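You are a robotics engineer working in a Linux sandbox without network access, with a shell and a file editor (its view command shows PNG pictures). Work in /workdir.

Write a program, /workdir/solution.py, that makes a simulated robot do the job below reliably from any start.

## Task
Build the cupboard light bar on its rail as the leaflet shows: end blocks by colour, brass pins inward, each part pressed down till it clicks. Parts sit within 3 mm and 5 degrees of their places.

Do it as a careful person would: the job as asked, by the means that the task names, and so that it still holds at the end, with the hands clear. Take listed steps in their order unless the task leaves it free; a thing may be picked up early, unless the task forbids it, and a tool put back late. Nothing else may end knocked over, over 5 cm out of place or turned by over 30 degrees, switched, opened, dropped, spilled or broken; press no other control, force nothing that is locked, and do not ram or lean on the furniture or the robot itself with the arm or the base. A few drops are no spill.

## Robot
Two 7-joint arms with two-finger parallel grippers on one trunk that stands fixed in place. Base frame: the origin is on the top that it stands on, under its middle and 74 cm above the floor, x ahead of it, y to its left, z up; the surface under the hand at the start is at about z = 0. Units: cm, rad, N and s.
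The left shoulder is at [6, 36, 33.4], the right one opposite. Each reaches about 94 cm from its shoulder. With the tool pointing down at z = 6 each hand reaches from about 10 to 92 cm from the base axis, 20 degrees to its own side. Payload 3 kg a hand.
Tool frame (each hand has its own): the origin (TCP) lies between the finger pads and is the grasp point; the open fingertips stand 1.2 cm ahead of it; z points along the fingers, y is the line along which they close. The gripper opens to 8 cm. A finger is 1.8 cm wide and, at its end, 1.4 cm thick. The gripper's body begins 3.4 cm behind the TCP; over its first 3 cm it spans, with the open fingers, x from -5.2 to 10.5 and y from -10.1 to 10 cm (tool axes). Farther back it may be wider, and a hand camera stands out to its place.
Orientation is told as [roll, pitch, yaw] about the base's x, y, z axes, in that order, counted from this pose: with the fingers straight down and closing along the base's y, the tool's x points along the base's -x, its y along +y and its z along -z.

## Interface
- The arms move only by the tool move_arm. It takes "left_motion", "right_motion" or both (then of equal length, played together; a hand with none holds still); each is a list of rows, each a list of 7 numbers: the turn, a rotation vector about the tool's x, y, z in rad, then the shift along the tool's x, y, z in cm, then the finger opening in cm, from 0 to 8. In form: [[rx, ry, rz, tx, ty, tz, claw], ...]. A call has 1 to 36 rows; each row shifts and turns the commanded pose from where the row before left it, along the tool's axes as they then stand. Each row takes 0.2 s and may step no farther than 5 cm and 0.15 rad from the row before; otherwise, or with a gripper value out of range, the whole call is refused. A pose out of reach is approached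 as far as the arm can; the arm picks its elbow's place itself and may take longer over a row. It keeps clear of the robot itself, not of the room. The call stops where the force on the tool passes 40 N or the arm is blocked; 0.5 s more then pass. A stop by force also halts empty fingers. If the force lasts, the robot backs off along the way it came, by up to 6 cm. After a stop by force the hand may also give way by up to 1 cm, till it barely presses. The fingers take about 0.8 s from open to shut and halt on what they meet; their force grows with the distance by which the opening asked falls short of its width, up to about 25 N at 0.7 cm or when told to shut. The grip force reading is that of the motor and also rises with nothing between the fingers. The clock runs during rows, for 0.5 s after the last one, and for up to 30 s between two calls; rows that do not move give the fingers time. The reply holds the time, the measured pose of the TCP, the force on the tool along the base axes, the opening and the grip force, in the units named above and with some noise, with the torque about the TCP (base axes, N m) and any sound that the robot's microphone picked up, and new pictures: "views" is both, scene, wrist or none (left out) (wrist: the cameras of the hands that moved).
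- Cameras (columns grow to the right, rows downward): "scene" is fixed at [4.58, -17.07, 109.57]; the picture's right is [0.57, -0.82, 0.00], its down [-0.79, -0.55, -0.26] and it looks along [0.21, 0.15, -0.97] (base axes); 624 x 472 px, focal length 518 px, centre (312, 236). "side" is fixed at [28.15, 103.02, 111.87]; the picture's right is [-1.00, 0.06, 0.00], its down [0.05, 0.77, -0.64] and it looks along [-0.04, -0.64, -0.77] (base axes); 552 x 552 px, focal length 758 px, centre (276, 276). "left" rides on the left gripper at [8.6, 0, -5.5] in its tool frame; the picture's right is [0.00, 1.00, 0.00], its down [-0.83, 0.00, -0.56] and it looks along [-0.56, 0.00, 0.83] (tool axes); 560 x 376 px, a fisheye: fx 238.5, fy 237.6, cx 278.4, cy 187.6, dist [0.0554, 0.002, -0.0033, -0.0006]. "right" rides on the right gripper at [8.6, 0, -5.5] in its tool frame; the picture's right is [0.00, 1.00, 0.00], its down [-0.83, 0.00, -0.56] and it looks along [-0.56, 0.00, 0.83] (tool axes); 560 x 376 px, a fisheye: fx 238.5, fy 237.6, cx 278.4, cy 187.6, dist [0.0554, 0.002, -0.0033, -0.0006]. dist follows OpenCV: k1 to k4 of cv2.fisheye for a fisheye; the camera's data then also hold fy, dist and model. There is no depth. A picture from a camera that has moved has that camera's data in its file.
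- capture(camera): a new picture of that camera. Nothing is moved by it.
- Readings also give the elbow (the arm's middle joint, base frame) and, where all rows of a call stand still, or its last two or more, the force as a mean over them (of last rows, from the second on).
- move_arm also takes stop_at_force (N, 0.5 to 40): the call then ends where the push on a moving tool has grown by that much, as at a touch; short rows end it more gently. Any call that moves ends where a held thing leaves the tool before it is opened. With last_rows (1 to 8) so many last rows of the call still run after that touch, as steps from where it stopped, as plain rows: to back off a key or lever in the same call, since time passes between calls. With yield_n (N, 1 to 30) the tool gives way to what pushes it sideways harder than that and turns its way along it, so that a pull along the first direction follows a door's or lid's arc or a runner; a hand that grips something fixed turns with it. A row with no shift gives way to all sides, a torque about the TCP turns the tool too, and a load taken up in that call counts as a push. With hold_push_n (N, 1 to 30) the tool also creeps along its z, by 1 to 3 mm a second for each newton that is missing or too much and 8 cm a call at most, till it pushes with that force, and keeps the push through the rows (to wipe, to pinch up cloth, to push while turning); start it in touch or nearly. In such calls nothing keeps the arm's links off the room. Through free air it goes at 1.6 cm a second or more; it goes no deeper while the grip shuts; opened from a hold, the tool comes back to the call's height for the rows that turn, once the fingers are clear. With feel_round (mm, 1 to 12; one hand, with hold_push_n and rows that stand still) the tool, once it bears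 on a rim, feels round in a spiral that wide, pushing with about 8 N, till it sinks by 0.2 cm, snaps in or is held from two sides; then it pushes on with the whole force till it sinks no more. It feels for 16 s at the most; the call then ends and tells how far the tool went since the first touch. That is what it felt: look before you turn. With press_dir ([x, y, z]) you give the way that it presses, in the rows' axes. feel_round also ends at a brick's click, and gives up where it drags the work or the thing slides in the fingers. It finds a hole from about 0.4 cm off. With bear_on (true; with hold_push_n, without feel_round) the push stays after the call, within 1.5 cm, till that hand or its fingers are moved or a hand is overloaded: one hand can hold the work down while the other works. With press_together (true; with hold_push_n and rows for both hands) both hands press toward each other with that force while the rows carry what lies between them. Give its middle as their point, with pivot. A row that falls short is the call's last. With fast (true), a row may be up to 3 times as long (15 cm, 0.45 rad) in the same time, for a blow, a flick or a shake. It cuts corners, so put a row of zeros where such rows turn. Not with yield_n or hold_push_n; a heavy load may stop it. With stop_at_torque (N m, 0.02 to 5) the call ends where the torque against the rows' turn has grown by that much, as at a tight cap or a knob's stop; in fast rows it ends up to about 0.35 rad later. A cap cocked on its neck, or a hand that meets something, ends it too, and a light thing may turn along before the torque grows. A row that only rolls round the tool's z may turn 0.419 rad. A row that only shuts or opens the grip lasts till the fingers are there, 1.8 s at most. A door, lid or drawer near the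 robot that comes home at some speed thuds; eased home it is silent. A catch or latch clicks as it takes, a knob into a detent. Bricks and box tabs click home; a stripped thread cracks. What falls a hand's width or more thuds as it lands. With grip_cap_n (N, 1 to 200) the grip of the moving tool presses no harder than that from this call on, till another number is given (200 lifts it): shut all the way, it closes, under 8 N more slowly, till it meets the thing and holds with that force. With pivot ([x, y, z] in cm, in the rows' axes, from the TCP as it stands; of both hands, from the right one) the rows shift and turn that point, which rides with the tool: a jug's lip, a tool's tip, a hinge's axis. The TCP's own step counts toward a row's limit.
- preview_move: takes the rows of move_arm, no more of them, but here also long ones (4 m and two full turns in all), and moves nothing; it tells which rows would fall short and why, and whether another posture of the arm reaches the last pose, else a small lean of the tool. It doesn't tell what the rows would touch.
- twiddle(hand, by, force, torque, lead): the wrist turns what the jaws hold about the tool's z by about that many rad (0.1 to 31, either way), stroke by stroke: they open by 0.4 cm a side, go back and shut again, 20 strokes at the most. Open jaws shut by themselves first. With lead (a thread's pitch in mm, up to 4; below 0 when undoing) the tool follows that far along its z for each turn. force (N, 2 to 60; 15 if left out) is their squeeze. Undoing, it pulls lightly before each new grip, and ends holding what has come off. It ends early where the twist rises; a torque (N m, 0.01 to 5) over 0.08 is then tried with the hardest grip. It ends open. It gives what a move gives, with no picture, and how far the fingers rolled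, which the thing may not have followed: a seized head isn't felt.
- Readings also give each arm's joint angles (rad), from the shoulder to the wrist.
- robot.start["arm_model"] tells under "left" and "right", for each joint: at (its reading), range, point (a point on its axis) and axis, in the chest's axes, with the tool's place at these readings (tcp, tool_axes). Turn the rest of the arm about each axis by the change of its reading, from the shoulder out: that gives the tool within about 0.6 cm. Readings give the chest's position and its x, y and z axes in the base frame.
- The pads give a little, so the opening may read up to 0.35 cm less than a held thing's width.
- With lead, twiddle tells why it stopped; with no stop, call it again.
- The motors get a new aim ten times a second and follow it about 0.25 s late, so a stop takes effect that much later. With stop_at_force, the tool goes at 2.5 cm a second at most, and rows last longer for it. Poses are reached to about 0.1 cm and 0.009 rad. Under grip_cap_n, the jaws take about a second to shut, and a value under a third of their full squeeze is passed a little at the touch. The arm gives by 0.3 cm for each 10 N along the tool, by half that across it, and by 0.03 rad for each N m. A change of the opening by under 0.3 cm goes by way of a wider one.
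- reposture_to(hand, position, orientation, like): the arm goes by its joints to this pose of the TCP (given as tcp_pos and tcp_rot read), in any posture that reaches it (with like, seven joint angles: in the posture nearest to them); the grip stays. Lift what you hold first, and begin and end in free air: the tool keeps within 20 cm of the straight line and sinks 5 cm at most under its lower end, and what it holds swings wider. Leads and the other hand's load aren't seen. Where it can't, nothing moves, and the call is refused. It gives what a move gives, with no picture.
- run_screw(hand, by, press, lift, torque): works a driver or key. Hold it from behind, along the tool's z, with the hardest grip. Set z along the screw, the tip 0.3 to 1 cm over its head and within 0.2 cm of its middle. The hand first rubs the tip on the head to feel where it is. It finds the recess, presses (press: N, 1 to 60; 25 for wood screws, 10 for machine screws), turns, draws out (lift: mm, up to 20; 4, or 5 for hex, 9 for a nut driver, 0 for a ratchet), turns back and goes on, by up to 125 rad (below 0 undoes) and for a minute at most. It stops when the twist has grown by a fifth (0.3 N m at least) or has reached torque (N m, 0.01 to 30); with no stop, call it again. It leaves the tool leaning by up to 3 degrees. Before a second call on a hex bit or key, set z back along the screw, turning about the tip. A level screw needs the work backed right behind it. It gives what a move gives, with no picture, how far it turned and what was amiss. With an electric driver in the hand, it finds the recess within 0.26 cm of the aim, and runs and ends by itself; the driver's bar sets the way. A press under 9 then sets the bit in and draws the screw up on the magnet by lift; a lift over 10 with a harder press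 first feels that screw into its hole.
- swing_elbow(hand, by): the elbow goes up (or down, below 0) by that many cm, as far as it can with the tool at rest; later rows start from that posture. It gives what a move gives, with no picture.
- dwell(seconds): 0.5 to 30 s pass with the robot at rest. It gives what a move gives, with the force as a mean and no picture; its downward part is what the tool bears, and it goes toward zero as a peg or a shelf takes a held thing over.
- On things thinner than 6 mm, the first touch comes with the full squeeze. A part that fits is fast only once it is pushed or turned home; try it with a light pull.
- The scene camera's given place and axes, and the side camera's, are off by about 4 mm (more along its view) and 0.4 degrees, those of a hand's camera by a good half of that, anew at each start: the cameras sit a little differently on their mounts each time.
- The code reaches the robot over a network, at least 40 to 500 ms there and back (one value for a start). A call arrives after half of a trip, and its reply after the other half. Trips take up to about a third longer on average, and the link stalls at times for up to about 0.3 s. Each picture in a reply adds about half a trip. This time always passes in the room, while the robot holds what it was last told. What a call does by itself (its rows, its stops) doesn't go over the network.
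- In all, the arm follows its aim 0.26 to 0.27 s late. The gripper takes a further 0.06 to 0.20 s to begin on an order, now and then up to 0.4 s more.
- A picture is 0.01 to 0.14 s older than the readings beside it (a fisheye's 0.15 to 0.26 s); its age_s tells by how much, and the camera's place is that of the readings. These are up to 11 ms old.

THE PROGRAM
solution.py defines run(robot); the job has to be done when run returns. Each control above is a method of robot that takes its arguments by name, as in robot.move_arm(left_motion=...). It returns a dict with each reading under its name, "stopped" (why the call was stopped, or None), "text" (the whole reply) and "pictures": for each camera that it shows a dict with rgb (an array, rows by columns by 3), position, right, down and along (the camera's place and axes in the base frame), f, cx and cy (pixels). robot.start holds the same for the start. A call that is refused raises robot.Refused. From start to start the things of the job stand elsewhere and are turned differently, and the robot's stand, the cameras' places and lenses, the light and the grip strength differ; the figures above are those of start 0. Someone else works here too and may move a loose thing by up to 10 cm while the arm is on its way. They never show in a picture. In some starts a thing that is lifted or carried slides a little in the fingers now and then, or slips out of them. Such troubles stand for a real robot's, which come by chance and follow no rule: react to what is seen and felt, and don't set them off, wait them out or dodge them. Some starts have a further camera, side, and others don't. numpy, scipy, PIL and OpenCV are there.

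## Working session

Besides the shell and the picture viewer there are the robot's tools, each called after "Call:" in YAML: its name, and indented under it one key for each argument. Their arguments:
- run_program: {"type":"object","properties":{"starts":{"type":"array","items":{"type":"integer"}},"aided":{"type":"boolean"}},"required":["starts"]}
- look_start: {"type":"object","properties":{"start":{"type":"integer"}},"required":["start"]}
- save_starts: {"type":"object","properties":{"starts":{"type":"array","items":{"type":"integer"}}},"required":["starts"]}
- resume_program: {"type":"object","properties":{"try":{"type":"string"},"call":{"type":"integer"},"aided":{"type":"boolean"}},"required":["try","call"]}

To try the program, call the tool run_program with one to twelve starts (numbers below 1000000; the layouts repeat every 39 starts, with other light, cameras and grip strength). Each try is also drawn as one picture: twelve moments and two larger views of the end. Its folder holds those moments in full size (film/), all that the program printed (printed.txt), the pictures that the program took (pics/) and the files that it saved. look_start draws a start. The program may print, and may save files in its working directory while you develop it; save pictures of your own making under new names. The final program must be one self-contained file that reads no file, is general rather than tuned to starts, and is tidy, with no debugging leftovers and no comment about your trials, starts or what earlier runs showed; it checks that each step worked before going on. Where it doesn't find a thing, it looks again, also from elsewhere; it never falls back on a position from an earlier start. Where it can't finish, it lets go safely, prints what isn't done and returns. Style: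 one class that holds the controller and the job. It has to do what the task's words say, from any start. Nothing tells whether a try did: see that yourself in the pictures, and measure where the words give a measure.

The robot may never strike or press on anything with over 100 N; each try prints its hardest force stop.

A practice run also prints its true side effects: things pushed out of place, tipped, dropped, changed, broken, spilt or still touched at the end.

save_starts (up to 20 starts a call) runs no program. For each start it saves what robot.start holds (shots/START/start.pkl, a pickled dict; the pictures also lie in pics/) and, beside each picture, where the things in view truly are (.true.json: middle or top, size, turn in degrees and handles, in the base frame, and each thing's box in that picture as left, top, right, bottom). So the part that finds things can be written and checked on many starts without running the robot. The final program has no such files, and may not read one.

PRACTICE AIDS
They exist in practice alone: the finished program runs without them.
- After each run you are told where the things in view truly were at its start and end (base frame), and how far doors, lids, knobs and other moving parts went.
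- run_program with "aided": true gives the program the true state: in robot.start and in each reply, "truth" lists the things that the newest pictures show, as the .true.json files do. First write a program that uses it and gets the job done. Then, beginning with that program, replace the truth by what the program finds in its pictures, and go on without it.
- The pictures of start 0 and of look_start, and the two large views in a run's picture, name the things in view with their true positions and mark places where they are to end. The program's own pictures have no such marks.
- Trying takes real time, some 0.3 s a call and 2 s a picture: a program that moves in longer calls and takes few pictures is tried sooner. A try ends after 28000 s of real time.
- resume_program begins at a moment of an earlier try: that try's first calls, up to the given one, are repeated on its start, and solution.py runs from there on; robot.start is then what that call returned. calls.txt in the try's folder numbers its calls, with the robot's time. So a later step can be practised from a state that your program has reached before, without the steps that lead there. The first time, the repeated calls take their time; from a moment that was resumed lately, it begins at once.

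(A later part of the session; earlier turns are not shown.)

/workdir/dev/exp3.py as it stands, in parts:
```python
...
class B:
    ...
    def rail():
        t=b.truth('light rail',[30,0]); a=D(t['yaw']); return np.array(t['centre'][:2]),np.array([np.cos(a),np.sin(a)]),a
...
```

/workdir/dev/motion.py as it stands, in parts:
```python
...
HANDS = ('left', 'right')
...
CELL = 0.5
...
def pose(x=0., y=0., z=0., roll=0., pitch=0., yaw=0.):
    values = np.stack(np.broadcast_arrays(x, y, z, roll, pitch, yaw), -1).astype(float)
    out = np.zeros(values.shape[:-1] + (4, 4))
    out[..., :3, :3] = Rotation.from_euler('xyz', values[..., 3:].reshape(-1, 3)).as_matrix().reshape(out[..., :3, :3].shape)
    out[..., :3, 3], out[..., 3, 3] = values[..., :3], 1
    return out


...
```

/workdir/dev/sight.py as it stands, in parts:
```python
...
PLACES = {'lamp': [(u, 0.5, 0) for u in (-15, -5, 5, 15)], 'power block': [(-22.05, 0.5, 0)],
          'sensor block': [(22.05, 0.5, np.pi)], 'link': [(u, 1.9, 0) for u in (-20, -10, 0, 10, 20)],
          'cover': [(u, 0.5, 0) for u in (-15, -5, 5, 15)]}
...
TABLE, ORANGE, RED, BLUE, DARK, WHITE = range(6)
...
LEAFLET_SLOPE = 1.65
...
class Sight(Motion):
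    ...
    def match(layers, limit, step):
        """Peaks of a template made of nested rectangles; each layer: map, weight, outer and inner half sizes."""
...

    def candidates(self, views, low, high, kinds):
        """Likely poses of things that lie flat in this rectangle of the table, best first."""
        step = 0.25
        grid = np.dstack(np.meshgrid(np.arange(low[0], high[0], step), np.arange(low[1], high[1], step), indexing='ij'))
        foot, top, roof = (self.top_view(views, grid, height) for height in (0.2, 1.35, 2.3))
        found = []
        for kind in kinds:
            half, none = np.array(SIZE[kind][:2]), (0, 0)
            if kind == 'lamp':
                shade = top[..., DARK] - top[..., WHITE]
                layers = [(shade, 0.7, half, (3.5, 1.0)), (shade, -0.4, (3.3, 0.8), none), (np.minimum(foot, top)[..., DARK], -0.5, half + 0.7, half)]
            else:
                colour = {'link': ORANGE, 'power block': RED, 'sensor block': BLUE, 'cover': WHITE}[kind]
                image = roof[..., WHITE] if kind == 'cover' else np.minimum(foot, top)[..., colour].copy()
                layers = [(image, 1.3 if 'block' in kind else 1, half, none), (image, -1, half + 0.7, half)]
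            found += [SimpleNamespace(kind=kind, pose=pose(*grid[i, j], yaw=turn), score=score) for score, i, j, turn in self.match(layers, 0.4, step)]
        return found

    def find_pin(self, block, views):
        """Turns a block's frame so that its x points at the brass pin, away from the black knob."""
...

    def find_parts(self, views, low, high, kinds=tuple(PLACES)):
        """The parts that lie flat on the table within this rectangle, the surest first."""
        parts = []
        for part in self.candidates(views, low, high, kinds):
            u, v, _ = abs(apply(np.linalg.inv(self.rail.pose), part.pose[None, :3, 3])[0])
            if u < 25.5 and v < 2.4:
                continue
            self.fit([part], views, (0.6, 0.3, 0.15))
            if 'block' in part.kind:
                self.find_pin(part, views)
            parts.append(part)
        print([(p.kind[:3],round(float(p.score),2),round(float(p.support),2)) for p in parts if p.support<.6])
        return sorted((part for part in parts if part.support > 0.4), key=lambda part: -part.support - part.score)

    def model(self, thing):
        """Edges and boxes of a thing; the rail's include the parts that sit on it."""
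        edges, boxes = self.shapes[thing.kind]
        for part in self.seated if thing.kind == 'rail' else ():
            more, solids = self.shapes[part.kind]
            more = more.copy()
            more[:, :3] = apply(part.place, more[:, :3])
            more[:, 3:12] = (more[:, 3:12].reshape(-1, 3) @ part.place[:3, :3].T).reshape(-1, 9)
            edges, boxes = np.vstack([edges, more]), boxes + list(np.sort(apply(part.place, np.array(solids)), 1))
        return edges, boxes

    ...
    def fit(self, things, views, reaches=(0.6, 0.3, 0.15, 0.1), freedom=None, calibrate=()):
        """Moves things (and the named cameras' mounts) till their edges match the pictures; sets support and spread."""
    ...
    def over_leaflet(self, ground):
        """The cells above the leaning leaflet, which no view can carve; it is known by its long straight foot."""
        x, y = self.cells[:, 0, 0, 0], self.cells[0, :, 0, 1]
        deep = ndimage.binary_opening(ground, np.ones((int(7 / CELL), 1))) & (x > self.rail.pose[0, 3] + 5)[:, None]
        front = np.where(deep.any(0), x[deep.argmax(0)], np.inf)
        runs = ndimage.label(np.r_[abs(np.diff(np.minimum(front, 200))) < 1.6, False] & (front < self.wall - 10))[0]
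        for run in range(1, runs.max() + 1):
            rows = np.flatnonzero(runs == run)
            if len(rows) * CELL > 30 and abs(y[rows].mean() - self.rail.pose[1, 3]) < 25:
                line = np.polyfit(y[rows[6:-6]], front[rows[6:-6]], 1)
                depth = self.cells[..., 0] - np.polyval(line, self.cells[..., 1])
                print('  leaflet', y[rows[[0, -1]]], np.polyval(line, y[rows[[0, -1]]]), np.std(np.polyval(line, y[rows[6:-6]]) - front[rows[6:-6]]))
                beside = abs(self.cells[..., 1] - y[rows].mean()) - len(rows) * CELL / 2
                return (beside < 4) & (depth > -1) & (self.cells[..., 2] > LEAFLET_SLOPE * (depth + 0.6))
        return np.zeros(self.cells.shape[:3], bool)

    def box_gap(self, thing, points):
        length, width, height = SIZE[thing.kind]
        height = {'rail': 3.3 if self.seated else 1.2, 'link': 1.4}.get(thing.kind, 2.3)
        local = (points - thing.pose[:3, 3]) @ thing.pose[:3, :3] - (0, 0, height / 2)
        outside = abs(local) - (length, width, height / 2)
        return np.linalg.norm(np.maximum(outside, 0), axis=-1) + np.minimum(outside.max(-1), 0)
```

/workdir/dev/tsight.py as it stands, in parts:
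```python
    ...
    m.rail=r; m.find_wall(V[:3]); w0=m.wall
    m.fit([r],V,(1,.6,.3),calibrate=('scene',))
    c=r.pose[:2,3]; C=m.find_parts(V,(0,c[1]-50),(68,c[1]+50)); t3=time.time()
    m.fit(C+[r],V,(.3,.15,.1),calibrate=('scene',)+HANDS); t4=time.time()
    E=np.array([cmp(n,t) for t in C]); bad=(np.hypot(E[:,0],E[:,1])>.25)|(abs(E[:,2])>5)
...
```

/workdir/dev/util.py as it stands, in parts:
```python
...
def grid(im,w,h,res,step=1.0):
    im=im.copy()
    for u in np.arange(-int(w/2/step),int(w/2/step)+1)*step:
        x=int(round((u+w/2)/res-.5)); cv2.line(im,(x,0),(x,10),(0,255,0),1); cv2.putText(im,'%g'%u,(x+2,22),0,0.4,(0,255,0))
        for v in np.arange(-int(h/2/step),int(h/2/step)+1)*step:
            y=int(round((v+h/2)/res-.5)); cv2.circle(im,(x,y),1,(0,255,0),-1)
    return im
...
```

```bash
cd /workdir/dev; python3 - <<'E'
s=open('sight.py').read()
a=s.index("    def find_parts("); b=s.index("    def model(self")
s=s[:a]+'''    def find_parts(self, views, low, high, calibrate=()):
        """The parts that lie flat on the table within this rectangle, the surest first."""
        parts = [part for part in self.candidates(views, low, high) if self.box_gap(self.rail, part.pose[:3, 3]) > 0.1]
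        self.fit(parts + [self.rail] * bool(calibrate), views, (0.6, 0.4, 0.25, 0.15, 0.1), calibrate=calibrate)
        print([(p.kind[:3],round(float(p.score),2),round(float(p.support),2)) for p in parts if p.support<.68])
        parts = sorted((part for part in parts if part.support > 0.52), key=lambda part: -part.support - part.score)
        for part in parts:
            if 'block' in part.kind:
                self.find_pin(part, views)
        return parts

'''+s[b:]
s=s.replace("def candidates(self, views, low, high, kinds):","def candidates(self, views, low, high):").replace("        for kind in kinds:\n","        for kind in PLACES:\n")
s=s.replace("""            found += [SimpleNamespace(kind=kind, pose=pose(*grid[i, j], yaw=turn), score=score) for score, i, j, turn in self.match(layers, 0.4, step)]""","""            layers.append((np.maximum(foot, roof)[..., TABLE], 0.4, half + 1.6, half + 0.6))
            found += [SimpleNamespace(kind=kind, pose=pose(*grid[i, j], yaw=turn), score=score) for score, i, j, turn in self.match(layers, 0.6, step)]""")
a=s.index("        deep = ndimage.binary_opening(ground"); b=s.index("    def box_gap(self")
s=s[:a]+'''        deep = ndimage.uniform_filter1d(ground.astype(float), int(7 / CELL), axis=0, origin=-int(3.5 / CELL))
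        deep = ground & (deep > 0.75) & (x > self.rail.pose[0, 3] + 5)[:, None]
        front = x[deep.argmax(0)]
        rows = deep.any(0) & (front < self.wall - 10) & (abs(y - self.rail.pose[1, 3]) < 36)
        lines = np.array(list(product(np.arange(-0.3, 0.3, 0.01), np.arange(20, 70, 0.5))))
        hits = rows & (abs(lines[:, :1] * (y - y.mean()) + lines[:, 1:] - front) < 0.6)
        rows = hits[hits.sum(1).argmax()]
        if rows.sum() * CELL < 25:
            return np.zeros(self.cells.shape[:3], bool)
        line = np.polyfit(y[rows], front[rows], 1)
        print('  leaflet', y[rows][[0, -1]], np.polyval(line, y[rows][[0, -1]]), rows.sum()*CELL)
        depth = self.cells[..., 0] - np.polyval(line, self.cells[..., 1])
        return (abs(self.cells[..., 1] - np.median(y[rows])) < 25) & (depth > -1) & (self.cells[..., 2] > LEAFLET_SLOPE * (depth + 0.6))

'''+s[b:]
open('sight.py','w').write(s)
s=open('tsight.py').read()
s=s.replace("C=m.find_parts(V,(0,c[1]-50),(68,c[1]+50))","C=m.find_parts(V,(0,c[1]-50),(m.wall,c[1]+50),('scene',)+HANDS)").replace("    m.fit(C+[r],V,(.3,.15,.1),calibrate=('scene',)+HANDS); t4","    t4")
s=s.replace("    m.fit([r],V,(1,.6,.3),calibrate=('scene',))","    m.fit([r],V,(1,.6,.3),calibrate=('scene',))")
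open('tsight.py','w').write(s)
E
python3 tsight.py 0 6 21 22 23 26 16 35
```

```text
0 rail (array([-0.16, -0.13,  0.28]), np.float64(0.8395303326810176))
[('sen', 1.07, 0.68), ('cov', 0.72, 0.39), ('cov', 0.72, 0.41), ('cov', 0.72, 0.37), ('cov', 0.71, 0.45)]
  good 15 min score 0.93 sup 0.68 err [-0.075  0.077  0.147] [0.039 0.029 0.458]
  leaflet [-13.925  28.575] [51.526 52.335] 43.0
  wall 75.0 75.0 [ 1.4  0.1 16.3  0.   3.8]
6 rail (array([-0.22,  0.21,  0.45]), np.float64(0.676056338028169))
[('sen', 1.02, 0.68), ('cov', 0.73, 0.34), ('cov', 0.73, 0.44), ('cov', 0.73, 0.32), ('cov', 0.72, 0.34)]
  good 15 min score 0.92 sup 0.68 err [-0.048 -0.032  0.047] [0.034 0.027 0.803]
  leaflet [31.789 74.289] [50.008 51.399] 43.0
  wall 74.5 75.0 [ 1.1  0.1 15.   0.   3.9]
21 rail (array([-0.41, -0.06,  0.09]), np.float64(0.7485029940119761))
[('lin', 0.66, 0.0), ('cov', 0.73, 0.44), ('cov', 0.72, 0.38), ('cov', 0.72, 0.38), ('cov', 0.7, 0.51)]
  good 15 min score 1.02 sup 0.73 err [ 0.073  0.012 -0.129] [0.027 0.027 0.563]
  leaflet [-15.974  26.526] [51.664 52.127] 43.0
  wall 75.0 75.0 [ 1.1  0.1 14.5  0.   3.6]
22 rail (array([ 0.11, -0.47,  0.1 ]), np.float64(0.7214428857715431))
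[('lam', 0.6, 0.18), ('cov', 0.71, 0.4), ('cov', 0.7, 0.46), ('cov', 0.69, 0.35), ('cov', 0.68, 0.6)]
  BAD        cover 0.68 sup 0.60 [13.39  7.78 14.12] [55.388 36.281]
  good 15 min score 0.86 sup 0.71 err [-0.05  -0.015 -0.208] [0.035 0.035 0.63 ]
  leaflet [-15.015  26.985] [50.45  52.197] 42.5
  wall 75.0 74.5 [ 1.1  0.1 16.8  0.   3.3]
23 rail (array([-0.41, -0.1 ,  0.2 ]), np.float64(0.6208695652173913))
[('lin', 0.62, 0.42), ('cov', 0.74, 0.33), ('cov', 0.74, 0.32), ('cov', 0.67, 0.39), ('cov', 0.67, 0.39)]
  good 15 min score 0.96 sup 0.70 err [ 0.007 -0.034 -0.047] [0.026 0.039 0.434]
  leaflet [-7.961 34.039] [42.577 40.999] 42.5
  wall 64.5 65.0 [ 1.1  0.1 12.8  0.   3. ]
26 rail (array([ 0.61, -0.71, -0.22]), np.float64(0.6208791208791209))
[('sen', 1.05, 0.65), ('lin', 0.65, 0.48), ('cov', 0.73, 0.49), ('cov', 0.72, 0.35), ('cov', 0.72, 0.52), ('cov', 0.7, 0.41)]
  BAD        cover 0.72 sup 0.52 [  1.77  16.65 -23.36] [12.373 19.951]
  good 15 min score 0.88 sup 0.65 err [ 0.044  0.023 -0.359] [0.028 0.03  0.843]
  leaflet [-10.811  31.189] [46.018 44.358] 42.5
  wall 70.0 69.5 [ 0.8  0.1 13.9  0.   2.7]
16 rail (array([-0.03, -0.38,  0.14]), np.float64(0.797244094488189))
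[('cov', 0.74, 0.44), ('cov', 0.74, 0.33), ('cov', 0.71, 0.42), ('cov', 0.69, 0.44)]
  good 15 min score 0.85 sup 0.72 err [-0.051  0.039 -0.121] [0.043 0.033 0.71 ]
  leaflet [-12.9  29.6] [50.619 52.683] 43.0
  wall 74.0 74.5 [ 0.7  0.1 12.9  0.   2.4]
35 rail (array([-0.44,  0.52,  0.88]), np.float64(0.593939393939394))
[('cov', 0.74, 0.36), ('cov', 0.73, 0.32), ('cov', 0.71, 0.34), ('cov', 0.71, 0.35)]
  good 15 min score 1.02 sup 0.68 err [-0.07   0.05  -0.041] [0.042 0.033 0.581]
  leaflet [23.897 65.897] [52.757 50.787] 42.0
  wall 74.5 74.5 [ 0.8  0.1 13.4  0.   3. ]
```

View /workdir/dev/a.png

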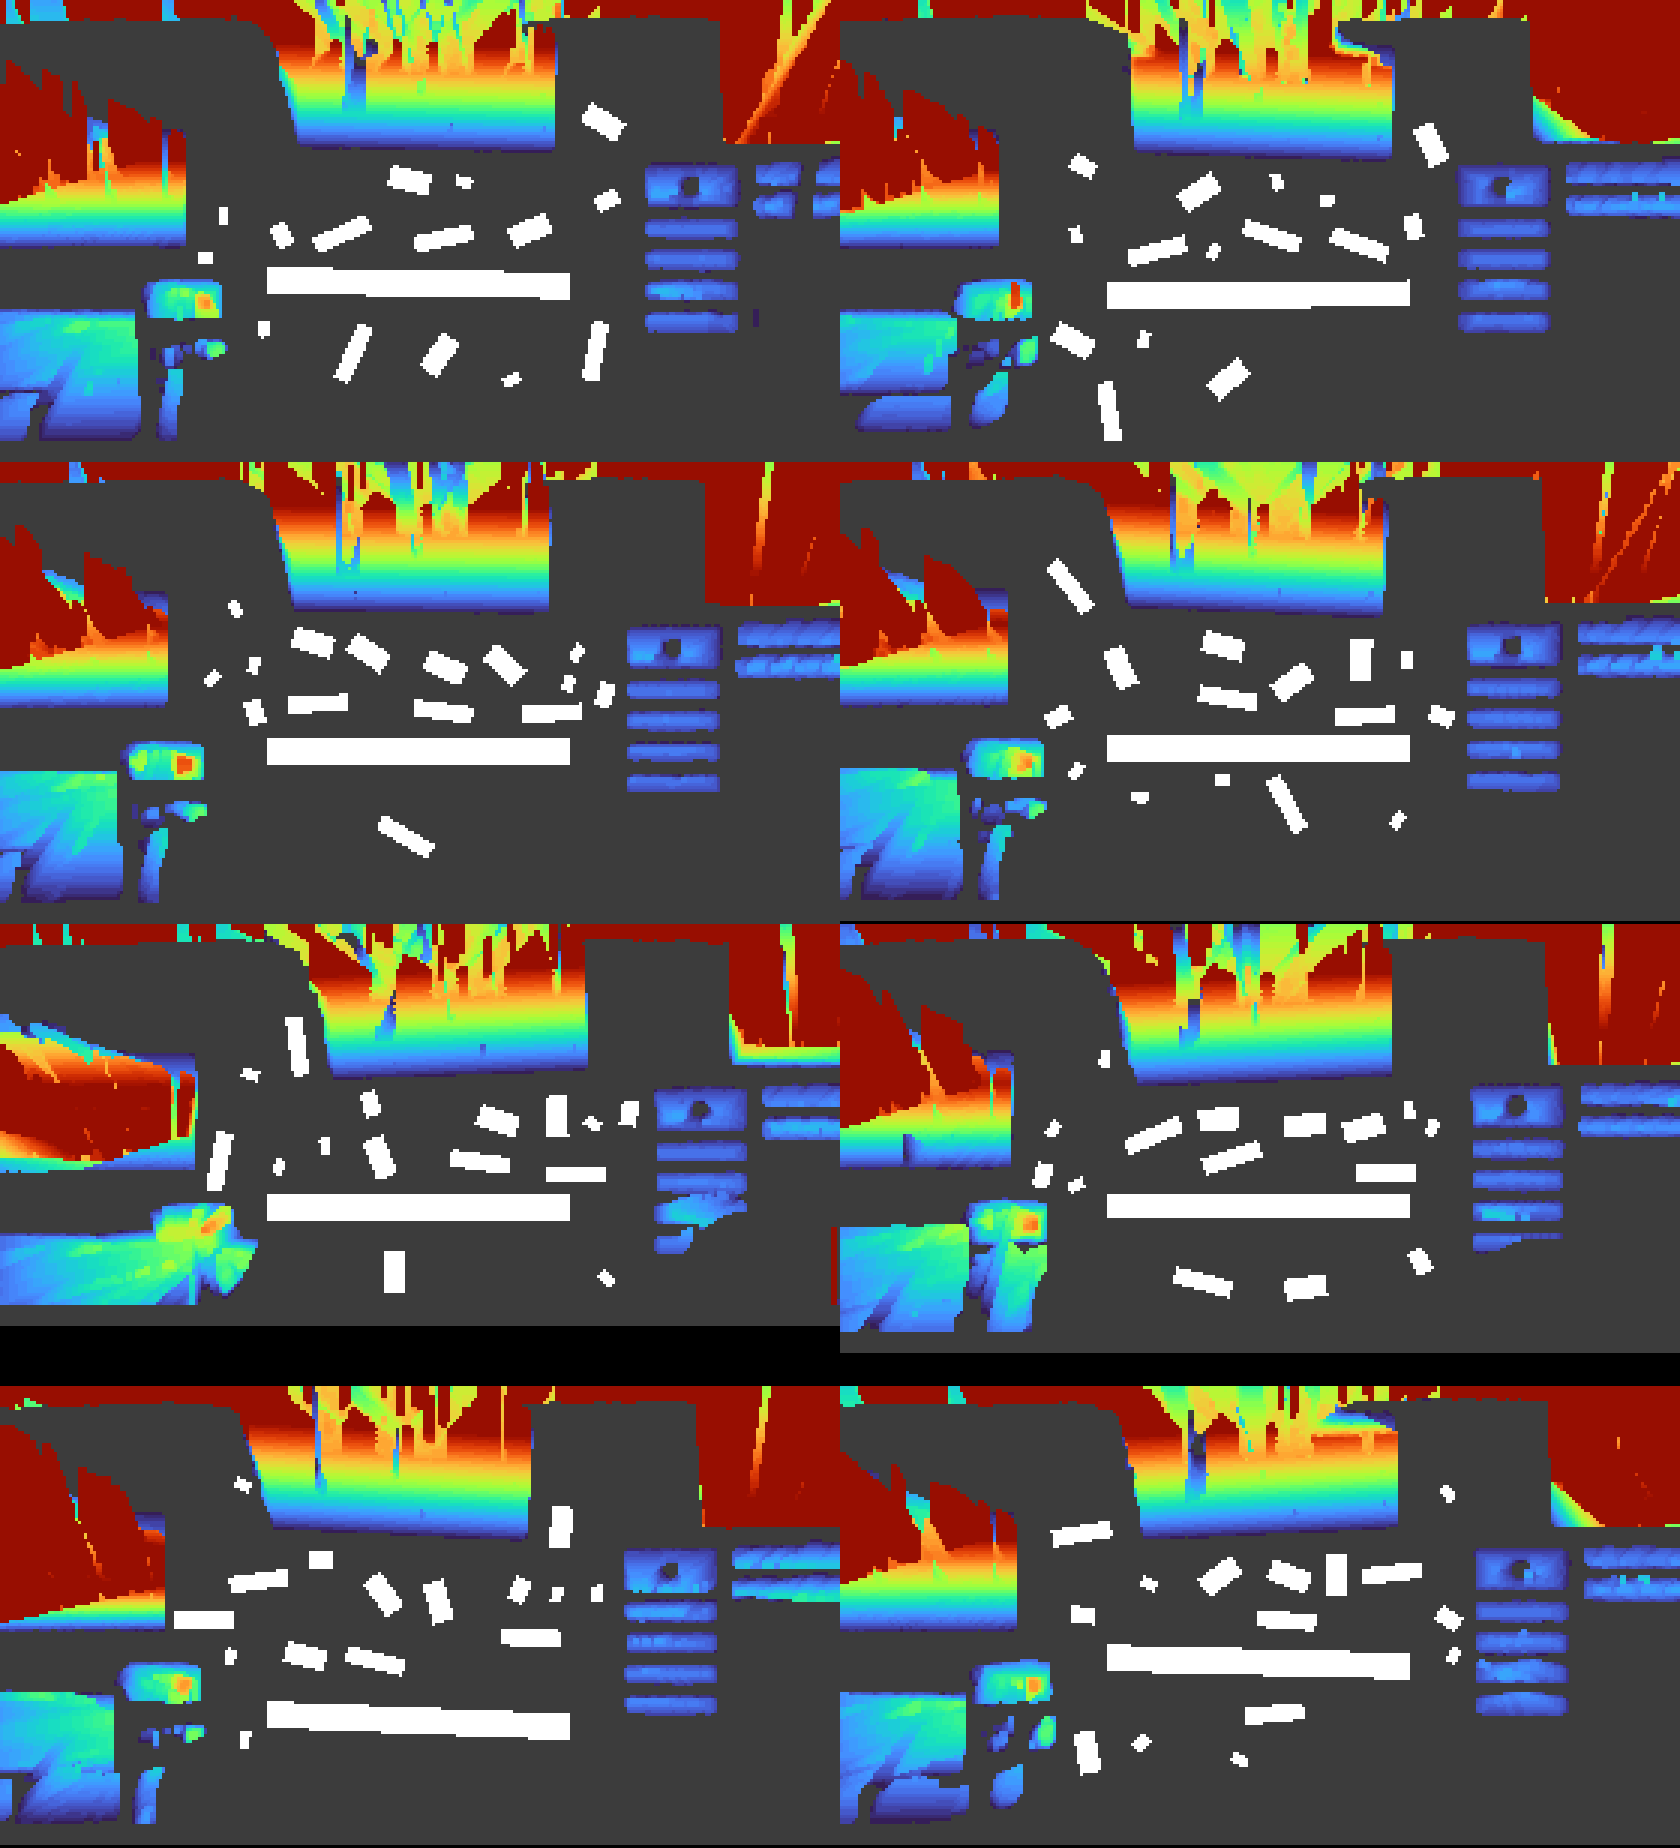

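```bash
cd /workdir; ls . dev runs; wc -l dev/*.py; cat dev/motion.py
```

```text
.:
dev
pics
runs
shots
solution.py
start0

dev:
a.png
b.png
base.py
calib.py
exp3.py
h_survey.py
kin.py
motion.py
scenes0.png
scenes18.png
scenes27.png
scenes36.png
scenes9.png
sight.py
tsight.py
util.py
vis.py

runs:
003_start0
004_start0
005_start4
006_start0
006_start23
007_start0
008_start0
008_start6
009_start16
009_start21
009_start22
009_start23
009_start26
009_start35
   42 dev/base.py
   53 dev/calib.py
  110 dev/exp3.py
   31 dev/h_survey.py
   23 dev/kin.py
  260 dev/motion.py
  391 dev/sight.py
   32 dev/tsight.py
   58 dev/util.py
  118 dev/vis.py
 1118 total
from itertools import product
from types import SimpleNamespace

import cv2
import numpy as np
from scipy import ndimage
from scipy.spatial.transform import Rotation

HANDS = ('left', 'right')
SIDE = {'left': 1, 'right': -1}
DOWN = np.diag([-1., 1., -1., 1.])
CAMERA = np.array([8.6, 0, -5.5])
CLUTTER_HEIGHT = 29.0
CELL = 0.5

HAND_BALLS = np.array(
    [(0, y, -5.5, 2.2) for y in np.linspace(-8.1, 8.1, 7)]
    + [(0, y, -8.7, 2.7) for y in np.linspace(-7.5, 7.5, 5)]
    + [(x, y, -4.2, 0.85) for x in (-1.2, 1.2) for y in (-9.5, 9.5)]
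    + [(-3.7, 0, -5.5, 2.0), (-3.7, 0, -7.2, 2.0), (9, 0, -6.2, 2.1), (5.5, 0, -8, 1.2),
       (0, -5.3, -13, 3.6), (0, 0, -13, 4.5), (0, 0, -19, 4.6), (0, 0, -25, 4.6)])
FINGER_BALLS = np.array([(-0.3, 0.7, 0.5, 0.75), (0.3, 0.7, 0.5, 0.75), (0, 0.8, -0.7, 1.0), (0, 1.5, -2.3, 1.2)])
ARM_BALLS = ((1, 2, 0.5, 7), (1, 2, 1, 7), (3, 3, 0, 7.5), (3, 4, 0.3, 7), (3, 4, 0.55, 6), (3, 4, 0.8, 6), (4, 4, 0, 6))
POSTURES = np.array([(0, 0.3, 0, 2.3, 0, 0.6)] + [np.multiply(q, (s, 1, s, 1, s, 1)) for s in (1, -1) for q in (
    (0.6, 0.5, -0.6, 2.3, 0.4, 0.6), (1.2, 0.9, -1.1, 2.4, 0.9, 0.9), (1.4, 1.3, -1.4, 2.5, 1.3, 1.2))])


def pose(x=0., y=0., z=0., roll=0., pitch=0., yaw=0.):
    values = np.stack(np.broadcast_arrays(x, y, z, roll, pitch, yaw), -1).astype(float)
    out = np.zeros(values.shape[:-1] + (4, 4))
    out[..., :3, :3] = Rotation.from_euler('xyz', values[..., 3:].reshape(-1, 3)).as_matrix().reshape(out[..., :3, :3].shape)
    out[..., :3, 3], out[..., 3, 3] = values[..., :3], 1
    return out


def apply(frame, points):
    return points @ np.swapaxes(frame[..., :3, :3], -1, -2) + frame[..., None, :3, 3]


def heading(frame):
    return np.arctan2(frame[..., 1, 0], frame[..., 0, 0])


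def wrap(angle):
    return (angle + np.pi) % (2 * np.pi) - np.pi


def raised(frame, by):
    return pose(z=by) @ frame


class Motion:
    def __init__(self, robot):
        self.robot = robot
        self.reply = robot.start
        self.arms = {hand: self.read_arm(hand) for hand in HANDS}
        self.aim = {hand: self.tool(hand) for hand in HANDS}
        self.opening = {hand: 8.0 for hand in HANDS}
        self.busy = None
        self.wall = 60.0
        self.field = None

    def read_arm(self, hand):
        model = self.reply['arm_model'][hand]
        chest = pose(*self.reply['chest position'])
        chest[:3, :3] = np.transpose(self.reply['chest axes'])
        tool = pose(*model['tcp'])
        tool[:3, :3] = np.transpose(model['tool_axes'])
        axes = np.array(model['axis']) @ chest[:3, :3].T
        axes /= np.linalg.norm(axes, axis=1, keepdims=True)
        low, high = np.transpose(model['range'])
        return SimpleNamespace(at=np.array(model['at']), low=low, high=high, axes=axes,
                               points=apply(chest, np.array(model['point'])), tool=chest @ tool)

    def tool(self, hand):
        return pose(*self.reply[hand + '_tcp_pos'], *self.reply[hand + '_tcp_rot']) @ DOWN

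    def joints(self, hand):
        return np.array(self.reply[hand + '_joint angles'])

    def forward(self, hand, q):
        arm = self.arms[hand]
        frame = np.tile(np.eye(4), (len(q), 1, 1))
        points, axes = [], []
        for point, axis, angle in zip(arm.points, arm.axes, (q - arm.at).T):
            points.append(frame[:, :3, :3] @ point + frame[:, :3, 3])
            axes.append(frame[:, :3, :3] @ axis)
            step = np.tile(np.eye(4), (len(q), 1, 1))
            step[:, :3, :3] = Rotation.from_rotvec(angle[:, None] * axis).as_matrix()
            step[:, :3, 3] = point - step[:, :3, :3] @ point
            frame = frame @ step
        return frame @ arm.tool, np.stack(points, 1), np.stack(axes, 1)

    def inverse(self, hand, q, goal, steps):
        arm = self.arms[hand]
        for step in range(steps + 1):
            tool, points, axes = self.forward(hand, q)
            turn = Rotation.from_matrix(goal[..., :3, :3] @ tool[:, :3, :3].transpose(0, 2, 1)).as_rotvec()
            error = np.hstack([(goal[..., :3, 3] - tool[:, :3, 3]) / 30, turn])
            if step == steps:
                return q, np.linalg.norm(error, axis=1) < 0.004
            jacobian = np.dstack([np.cross(axes, tool[:, None, :3, 3] - points) / 30, axes])
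            change = (jacobian @ np.linalg.solve(jacobian.transpose(0, 2, 1) @ jacobian + 1e-4 * np.eye(6), error[..., None]))[..., 0]
            change /= np.maximum(1, abs(change).max(1, keepdims=True) / 0.4)
            q = np.clip(q + change, arm.low + 0.02, arm.high - 0.02)

    def postures(self, hand, goals):
        arm = self.arms[hand]
        goals = np.repeat(goals, len(POSTURES), 0)
        bearing = np.arctan2(*(goals[:, 1::-1, 3] - arm.points[0, 1::-1]).T)
        middle = (arm.low[6] + arm.high[6]) / 2
        q = np.zeros((len(goals), 7))
        q[:, :6] = np.tile(POSTURES, (len(goals) // len(POSTURES), 1))
        q[:, 0] += bearing * arm.axes[0, 2]
        tool, _, axes = self.forward(hand, q)
        q[:, 6] = middle + wrap((heading(goals @ DOWN) - heading(tool @ DOWN)) * np.sign(axes[:, 6, 2]) - middle)
        return self.inverse(hand, np.clip(q, arm.low, arm.high), goals, 14)

    def follow(self, hand, q, path):
        track, good = [], True
        for index in range(path.shape[-3]):
            q, reached = self.inverse(hand, q, path[..., index, :, :], 3)
            track.append(q)
            good = good & reached
        return np.stack(track, 1), good

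    def strain(self, hand, q):
        arm = self.arms[hand]
        margin = np.minimum(q - arm.low, arm.high - q)
        margin[..., 3] = np.minimum(margin[..., 3] * 2, q[..., 3] - 0.55)
        return (np.maximum(0, 0.35 - margin).max(-1) / 0.25) ** 2 * 2 + 0.3 * abs(q[..., 4]) + 0.3 * q[..., 2] ** 2

    def hand_balls(self, tool, opening):
        fingers = np.vstack([(FINGER_BALLS + (0, opening / 2, 0, 0)) * (1, side, 1, 1) for side in (1, -1)])
        balls = np.vstack([fingers, HAND_BALLS])
        return apply(tool, balls[:, :3]), balls[:, 3]

    def arm_balls(self, points):
        centres = np.stack([points[:, a] * (1 - s) + points[:, b] * s for a, b, s, _ in ARM_BALLS], 1)
        return centres, np.array([ball[3] for ball in ARM_BALLS])

    def room_gap(self, points):
        if self.field is None:
            gap = points[..., 2] - CLUTTER_HEIGHT
        else:
            cells = np.moveaxis((points - self.corner) / CELL, -1, 0)
            gap = ndimage.map_coordinates(self.field, cells, order=1, mode='nearest')
            gap = np.maximum(gap, points[..., 2] - CLUTTER_HEIGHT)
        return np.minimum(gap, self.wall - points[..., 0])

    def body_gap(self, points):
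        x, y, z = np.moveaxis(points, -1, 0)
        gaps = [np.hypot(x, y) - 3.8, np.maximum(np.maximum(x - 7.8, abs(y) - 3.2), z - 5)]
        for arm in self.arms.values():
            bx, by, bz = arm.points[0]
            gaps.append(np.hypot(np.hypot(x - bx, y - by), np.maximum(0, z - bz)) - np.interp(z, (13, 17), (10.0, 8.0)))
        return np.min(gaps, 0)

    def hand_gaps(self, tool, opening):
        centres, radii = self.hand_balls(tool, opening)
        return (self.room_gap(centres) - radii).min(-1), (self.body_gap(centres) - radii).min(-1)

    def gaps(self, hand, q, opening):
        tool, points, _ = self.forward(hand, q.reshape(-1, 7))
        room, body = self.hand_gaps(tool, opening)
        centres, radii = self.arm_balls(points)
        room = np.minimum(room, (np.minimum(self.room_gap(centres), centres[..., 2]) - radii).min(-1))
        body = np.minimum(body, (self.body_gap(centres[:, 4:]) - radii[4:]).min(-1) + 1.5)
        body = np.minimum(body, (np.linalg.norm(centres[..., :2], axis=-1) - 3.8 - radii).min(-1))
        other = HANDS[hand == 'left']
        away, sizes = self.arm_balls(self.forward(other, self.joints(other)[None])[1])
        away, sizes = np.vstack([away[0], apply(self.tool(other), np.array([[0, 0, -7.], [0, 0, -20.]]))]), np.r_[sizes, 11, 6]
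        centres = np.concatenate([centres, apply(tool, np.array([[0, 0, -7.], [0, 0, -20.]]))], 1)
        apart = np.linalg.norm(centres[:, :, None] - away, axis=-1) - sizes - sizes[:, None]
        return room.reshape(q.shape[:-1]), np.minimum(body, apart.min((1, 2))).reshape(q.shape[:-1])

    def rows(self, hand, path, step):
        rows, now = [], self.aim[hand]
        for goal in path:
            turn = Rotation.from_matrix(now[:3, :3].T @ goal[:3, :3]).as_rotvec()
            shift = goal[:3, 3] - now[:3, 3]
            count = int(max(np.linalg.norm(shift) / step, np.linalg.norm(turn) / 0.14)) + 1
            for index in range(count):
                axes = now[:3, :3] @ Rotation.from_rotvec(turn * index / count).as_matrix()
                rows.append([*(turn / count).tolist(), *(shift @ axes / count).tolist(), self.opening[hand]])
            now = goal
        return rows

    def move(self, hand, path, step=4.0, rest=0, **options):
        rows = self.rows(hand, path, step) + [[0.] * 6 + [self.opening[hand]]] * rest
        for first in range(0, len(rows), 36):
            self.reply = self.robot.move_arm(**{hand + '_motion': rows[first:first + 36]}, views='none', **options)
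            if self.reply['stopped'] or 'out of reach' in self.reply['text']:
                self.aim[hand] = self.tool(hand)
                return False
        self.aim[hand] = path[-1] if len(path) else self.aim[hand]
        return True

    def swing(self, hand, q):
        goal = self.forward(hand, q[None])[0][0]
        angles = Rotation.from_matrix((goal @ DOWN)[:3, :3]).as_euler('xyz')
        try:
            self.reply = self.robot.reposture_to(hand=hand, position=goal[:3, 3].tolist(), orientation=angles.tolist(), like=q.tolist())
        except self.robot.Refused as e:
            print('refused', e)
            return False
        self.aim[hand] = self.tool(hand)
        return not self.reply['stopped'] and abs(self.joints(hand) - q).max() < 0.3

    def travel(self, hand, goal):
        if self.busy not in (None, hand):
            self.park(self.busy)
        self.busy = hand
        ends = np.stack([self.joints(hand), goal])
        tools = self.forward(hand, ends)[0]
        want = min(3.5, self.gaps(hand, ends, self.opening[hand])[0].min() - 0.3)
        routes = []
        for height, via in product((0, 12, 22, CLUTTER_HEIGHT + 7, CLUTTER_HEIGHT + 16), ([], [self.rest_posture(hand)])):
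            lifts = np.maximum(0, height - tools[:, 2, 3])
            rise, good = self.follow(hand, ends, raised(tools[:, None], lifts[:, None] * np.linspace(0.2, 1, 5)))
            stops = [rise[0, -1], *via, rise[1, -1]]
            line = np.vstack([np.linspace(a, b, 25) for a, b in zip(stops, stops[1:])])
            room, body = self.gaps(hand, line, self.opening[hand])
            room = np.minimum(room, self.forward(hand, line)[0][:, 2, 3] - 2)
            upright = self.gaps(hand, rise, self.opening[hand])[0].min()
            cost = (20 * max(0, (3.5 if height else max(want, 2)) - room.min()) + 10 * max(0, min(want, 1) - upright)
                    + 20 * max(0, -body.min()) + 100 * (not good.all()) + height / 20 + 2 * len(via))
            routes.append((cost, lifts, stops))
        cost, lifts, stops = min(routes, key=lambda route: route[0])
        if cost > 5: print('travel', hand, round(cost, 1), lifts.round(), len(stops), tools[1, :3, 3].round(1))
        if lifts[0] > 0 and not self.move(hand, [raised(tools[0], lifts[0])]):
            return False
        if not all(self.swing(hand, q) for q in stops[1:]):
            return False
        return lifts[1] == 0 or self.move(hand, [tools[1]], stop_at_force=None)

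    def rest_posture(self, hand):
        goal = pose(32, 45 * SIDE[hand], 50) @ DOWN
        return self.postures(hand, goal[None])[0][0]

    def park(self, hand):
        self.busy = hand
        self.travel(hand, self.rest_posture(hand))
        self.busy = None

    def vantage(self, eye, facing):
        eye = np.array(eye, float)
        choices = list(product((0, 0.8, -0.8, 1.6, -1.6), (0, 5, 10), (0, 6, -6)))
        turn, dx, dy = np.transpose(choices)
        dx = dx * np.sign(35 - eye[0])
        goals = pose(eye[0] + dx, eye[1] + dy, eye[2], pitch=-0.35, yaw=facing + turn) @ DOWN @ pose(*-CAMERA)
        best = (np.inf,)
        for hand in HANDS:
            q, good = self.postures(hand, goals)
            room, body = self.gaps(hand, q, 8)
            cost = np.repeat(2 * abs(turn) + np.hypot(dx, dy) / 3, len(POSTURES)) + self.strain(hand, q) - SIDE[hand] * np.clip(eye[1], -20, 20) / 20
            cost[~good | (room < 2.5) | (body < 2)] = np.inf
            if cost.min() < best[0]:
                best = (cost.min(), hand, q[cost.argmin()])
        return best[1:]
```

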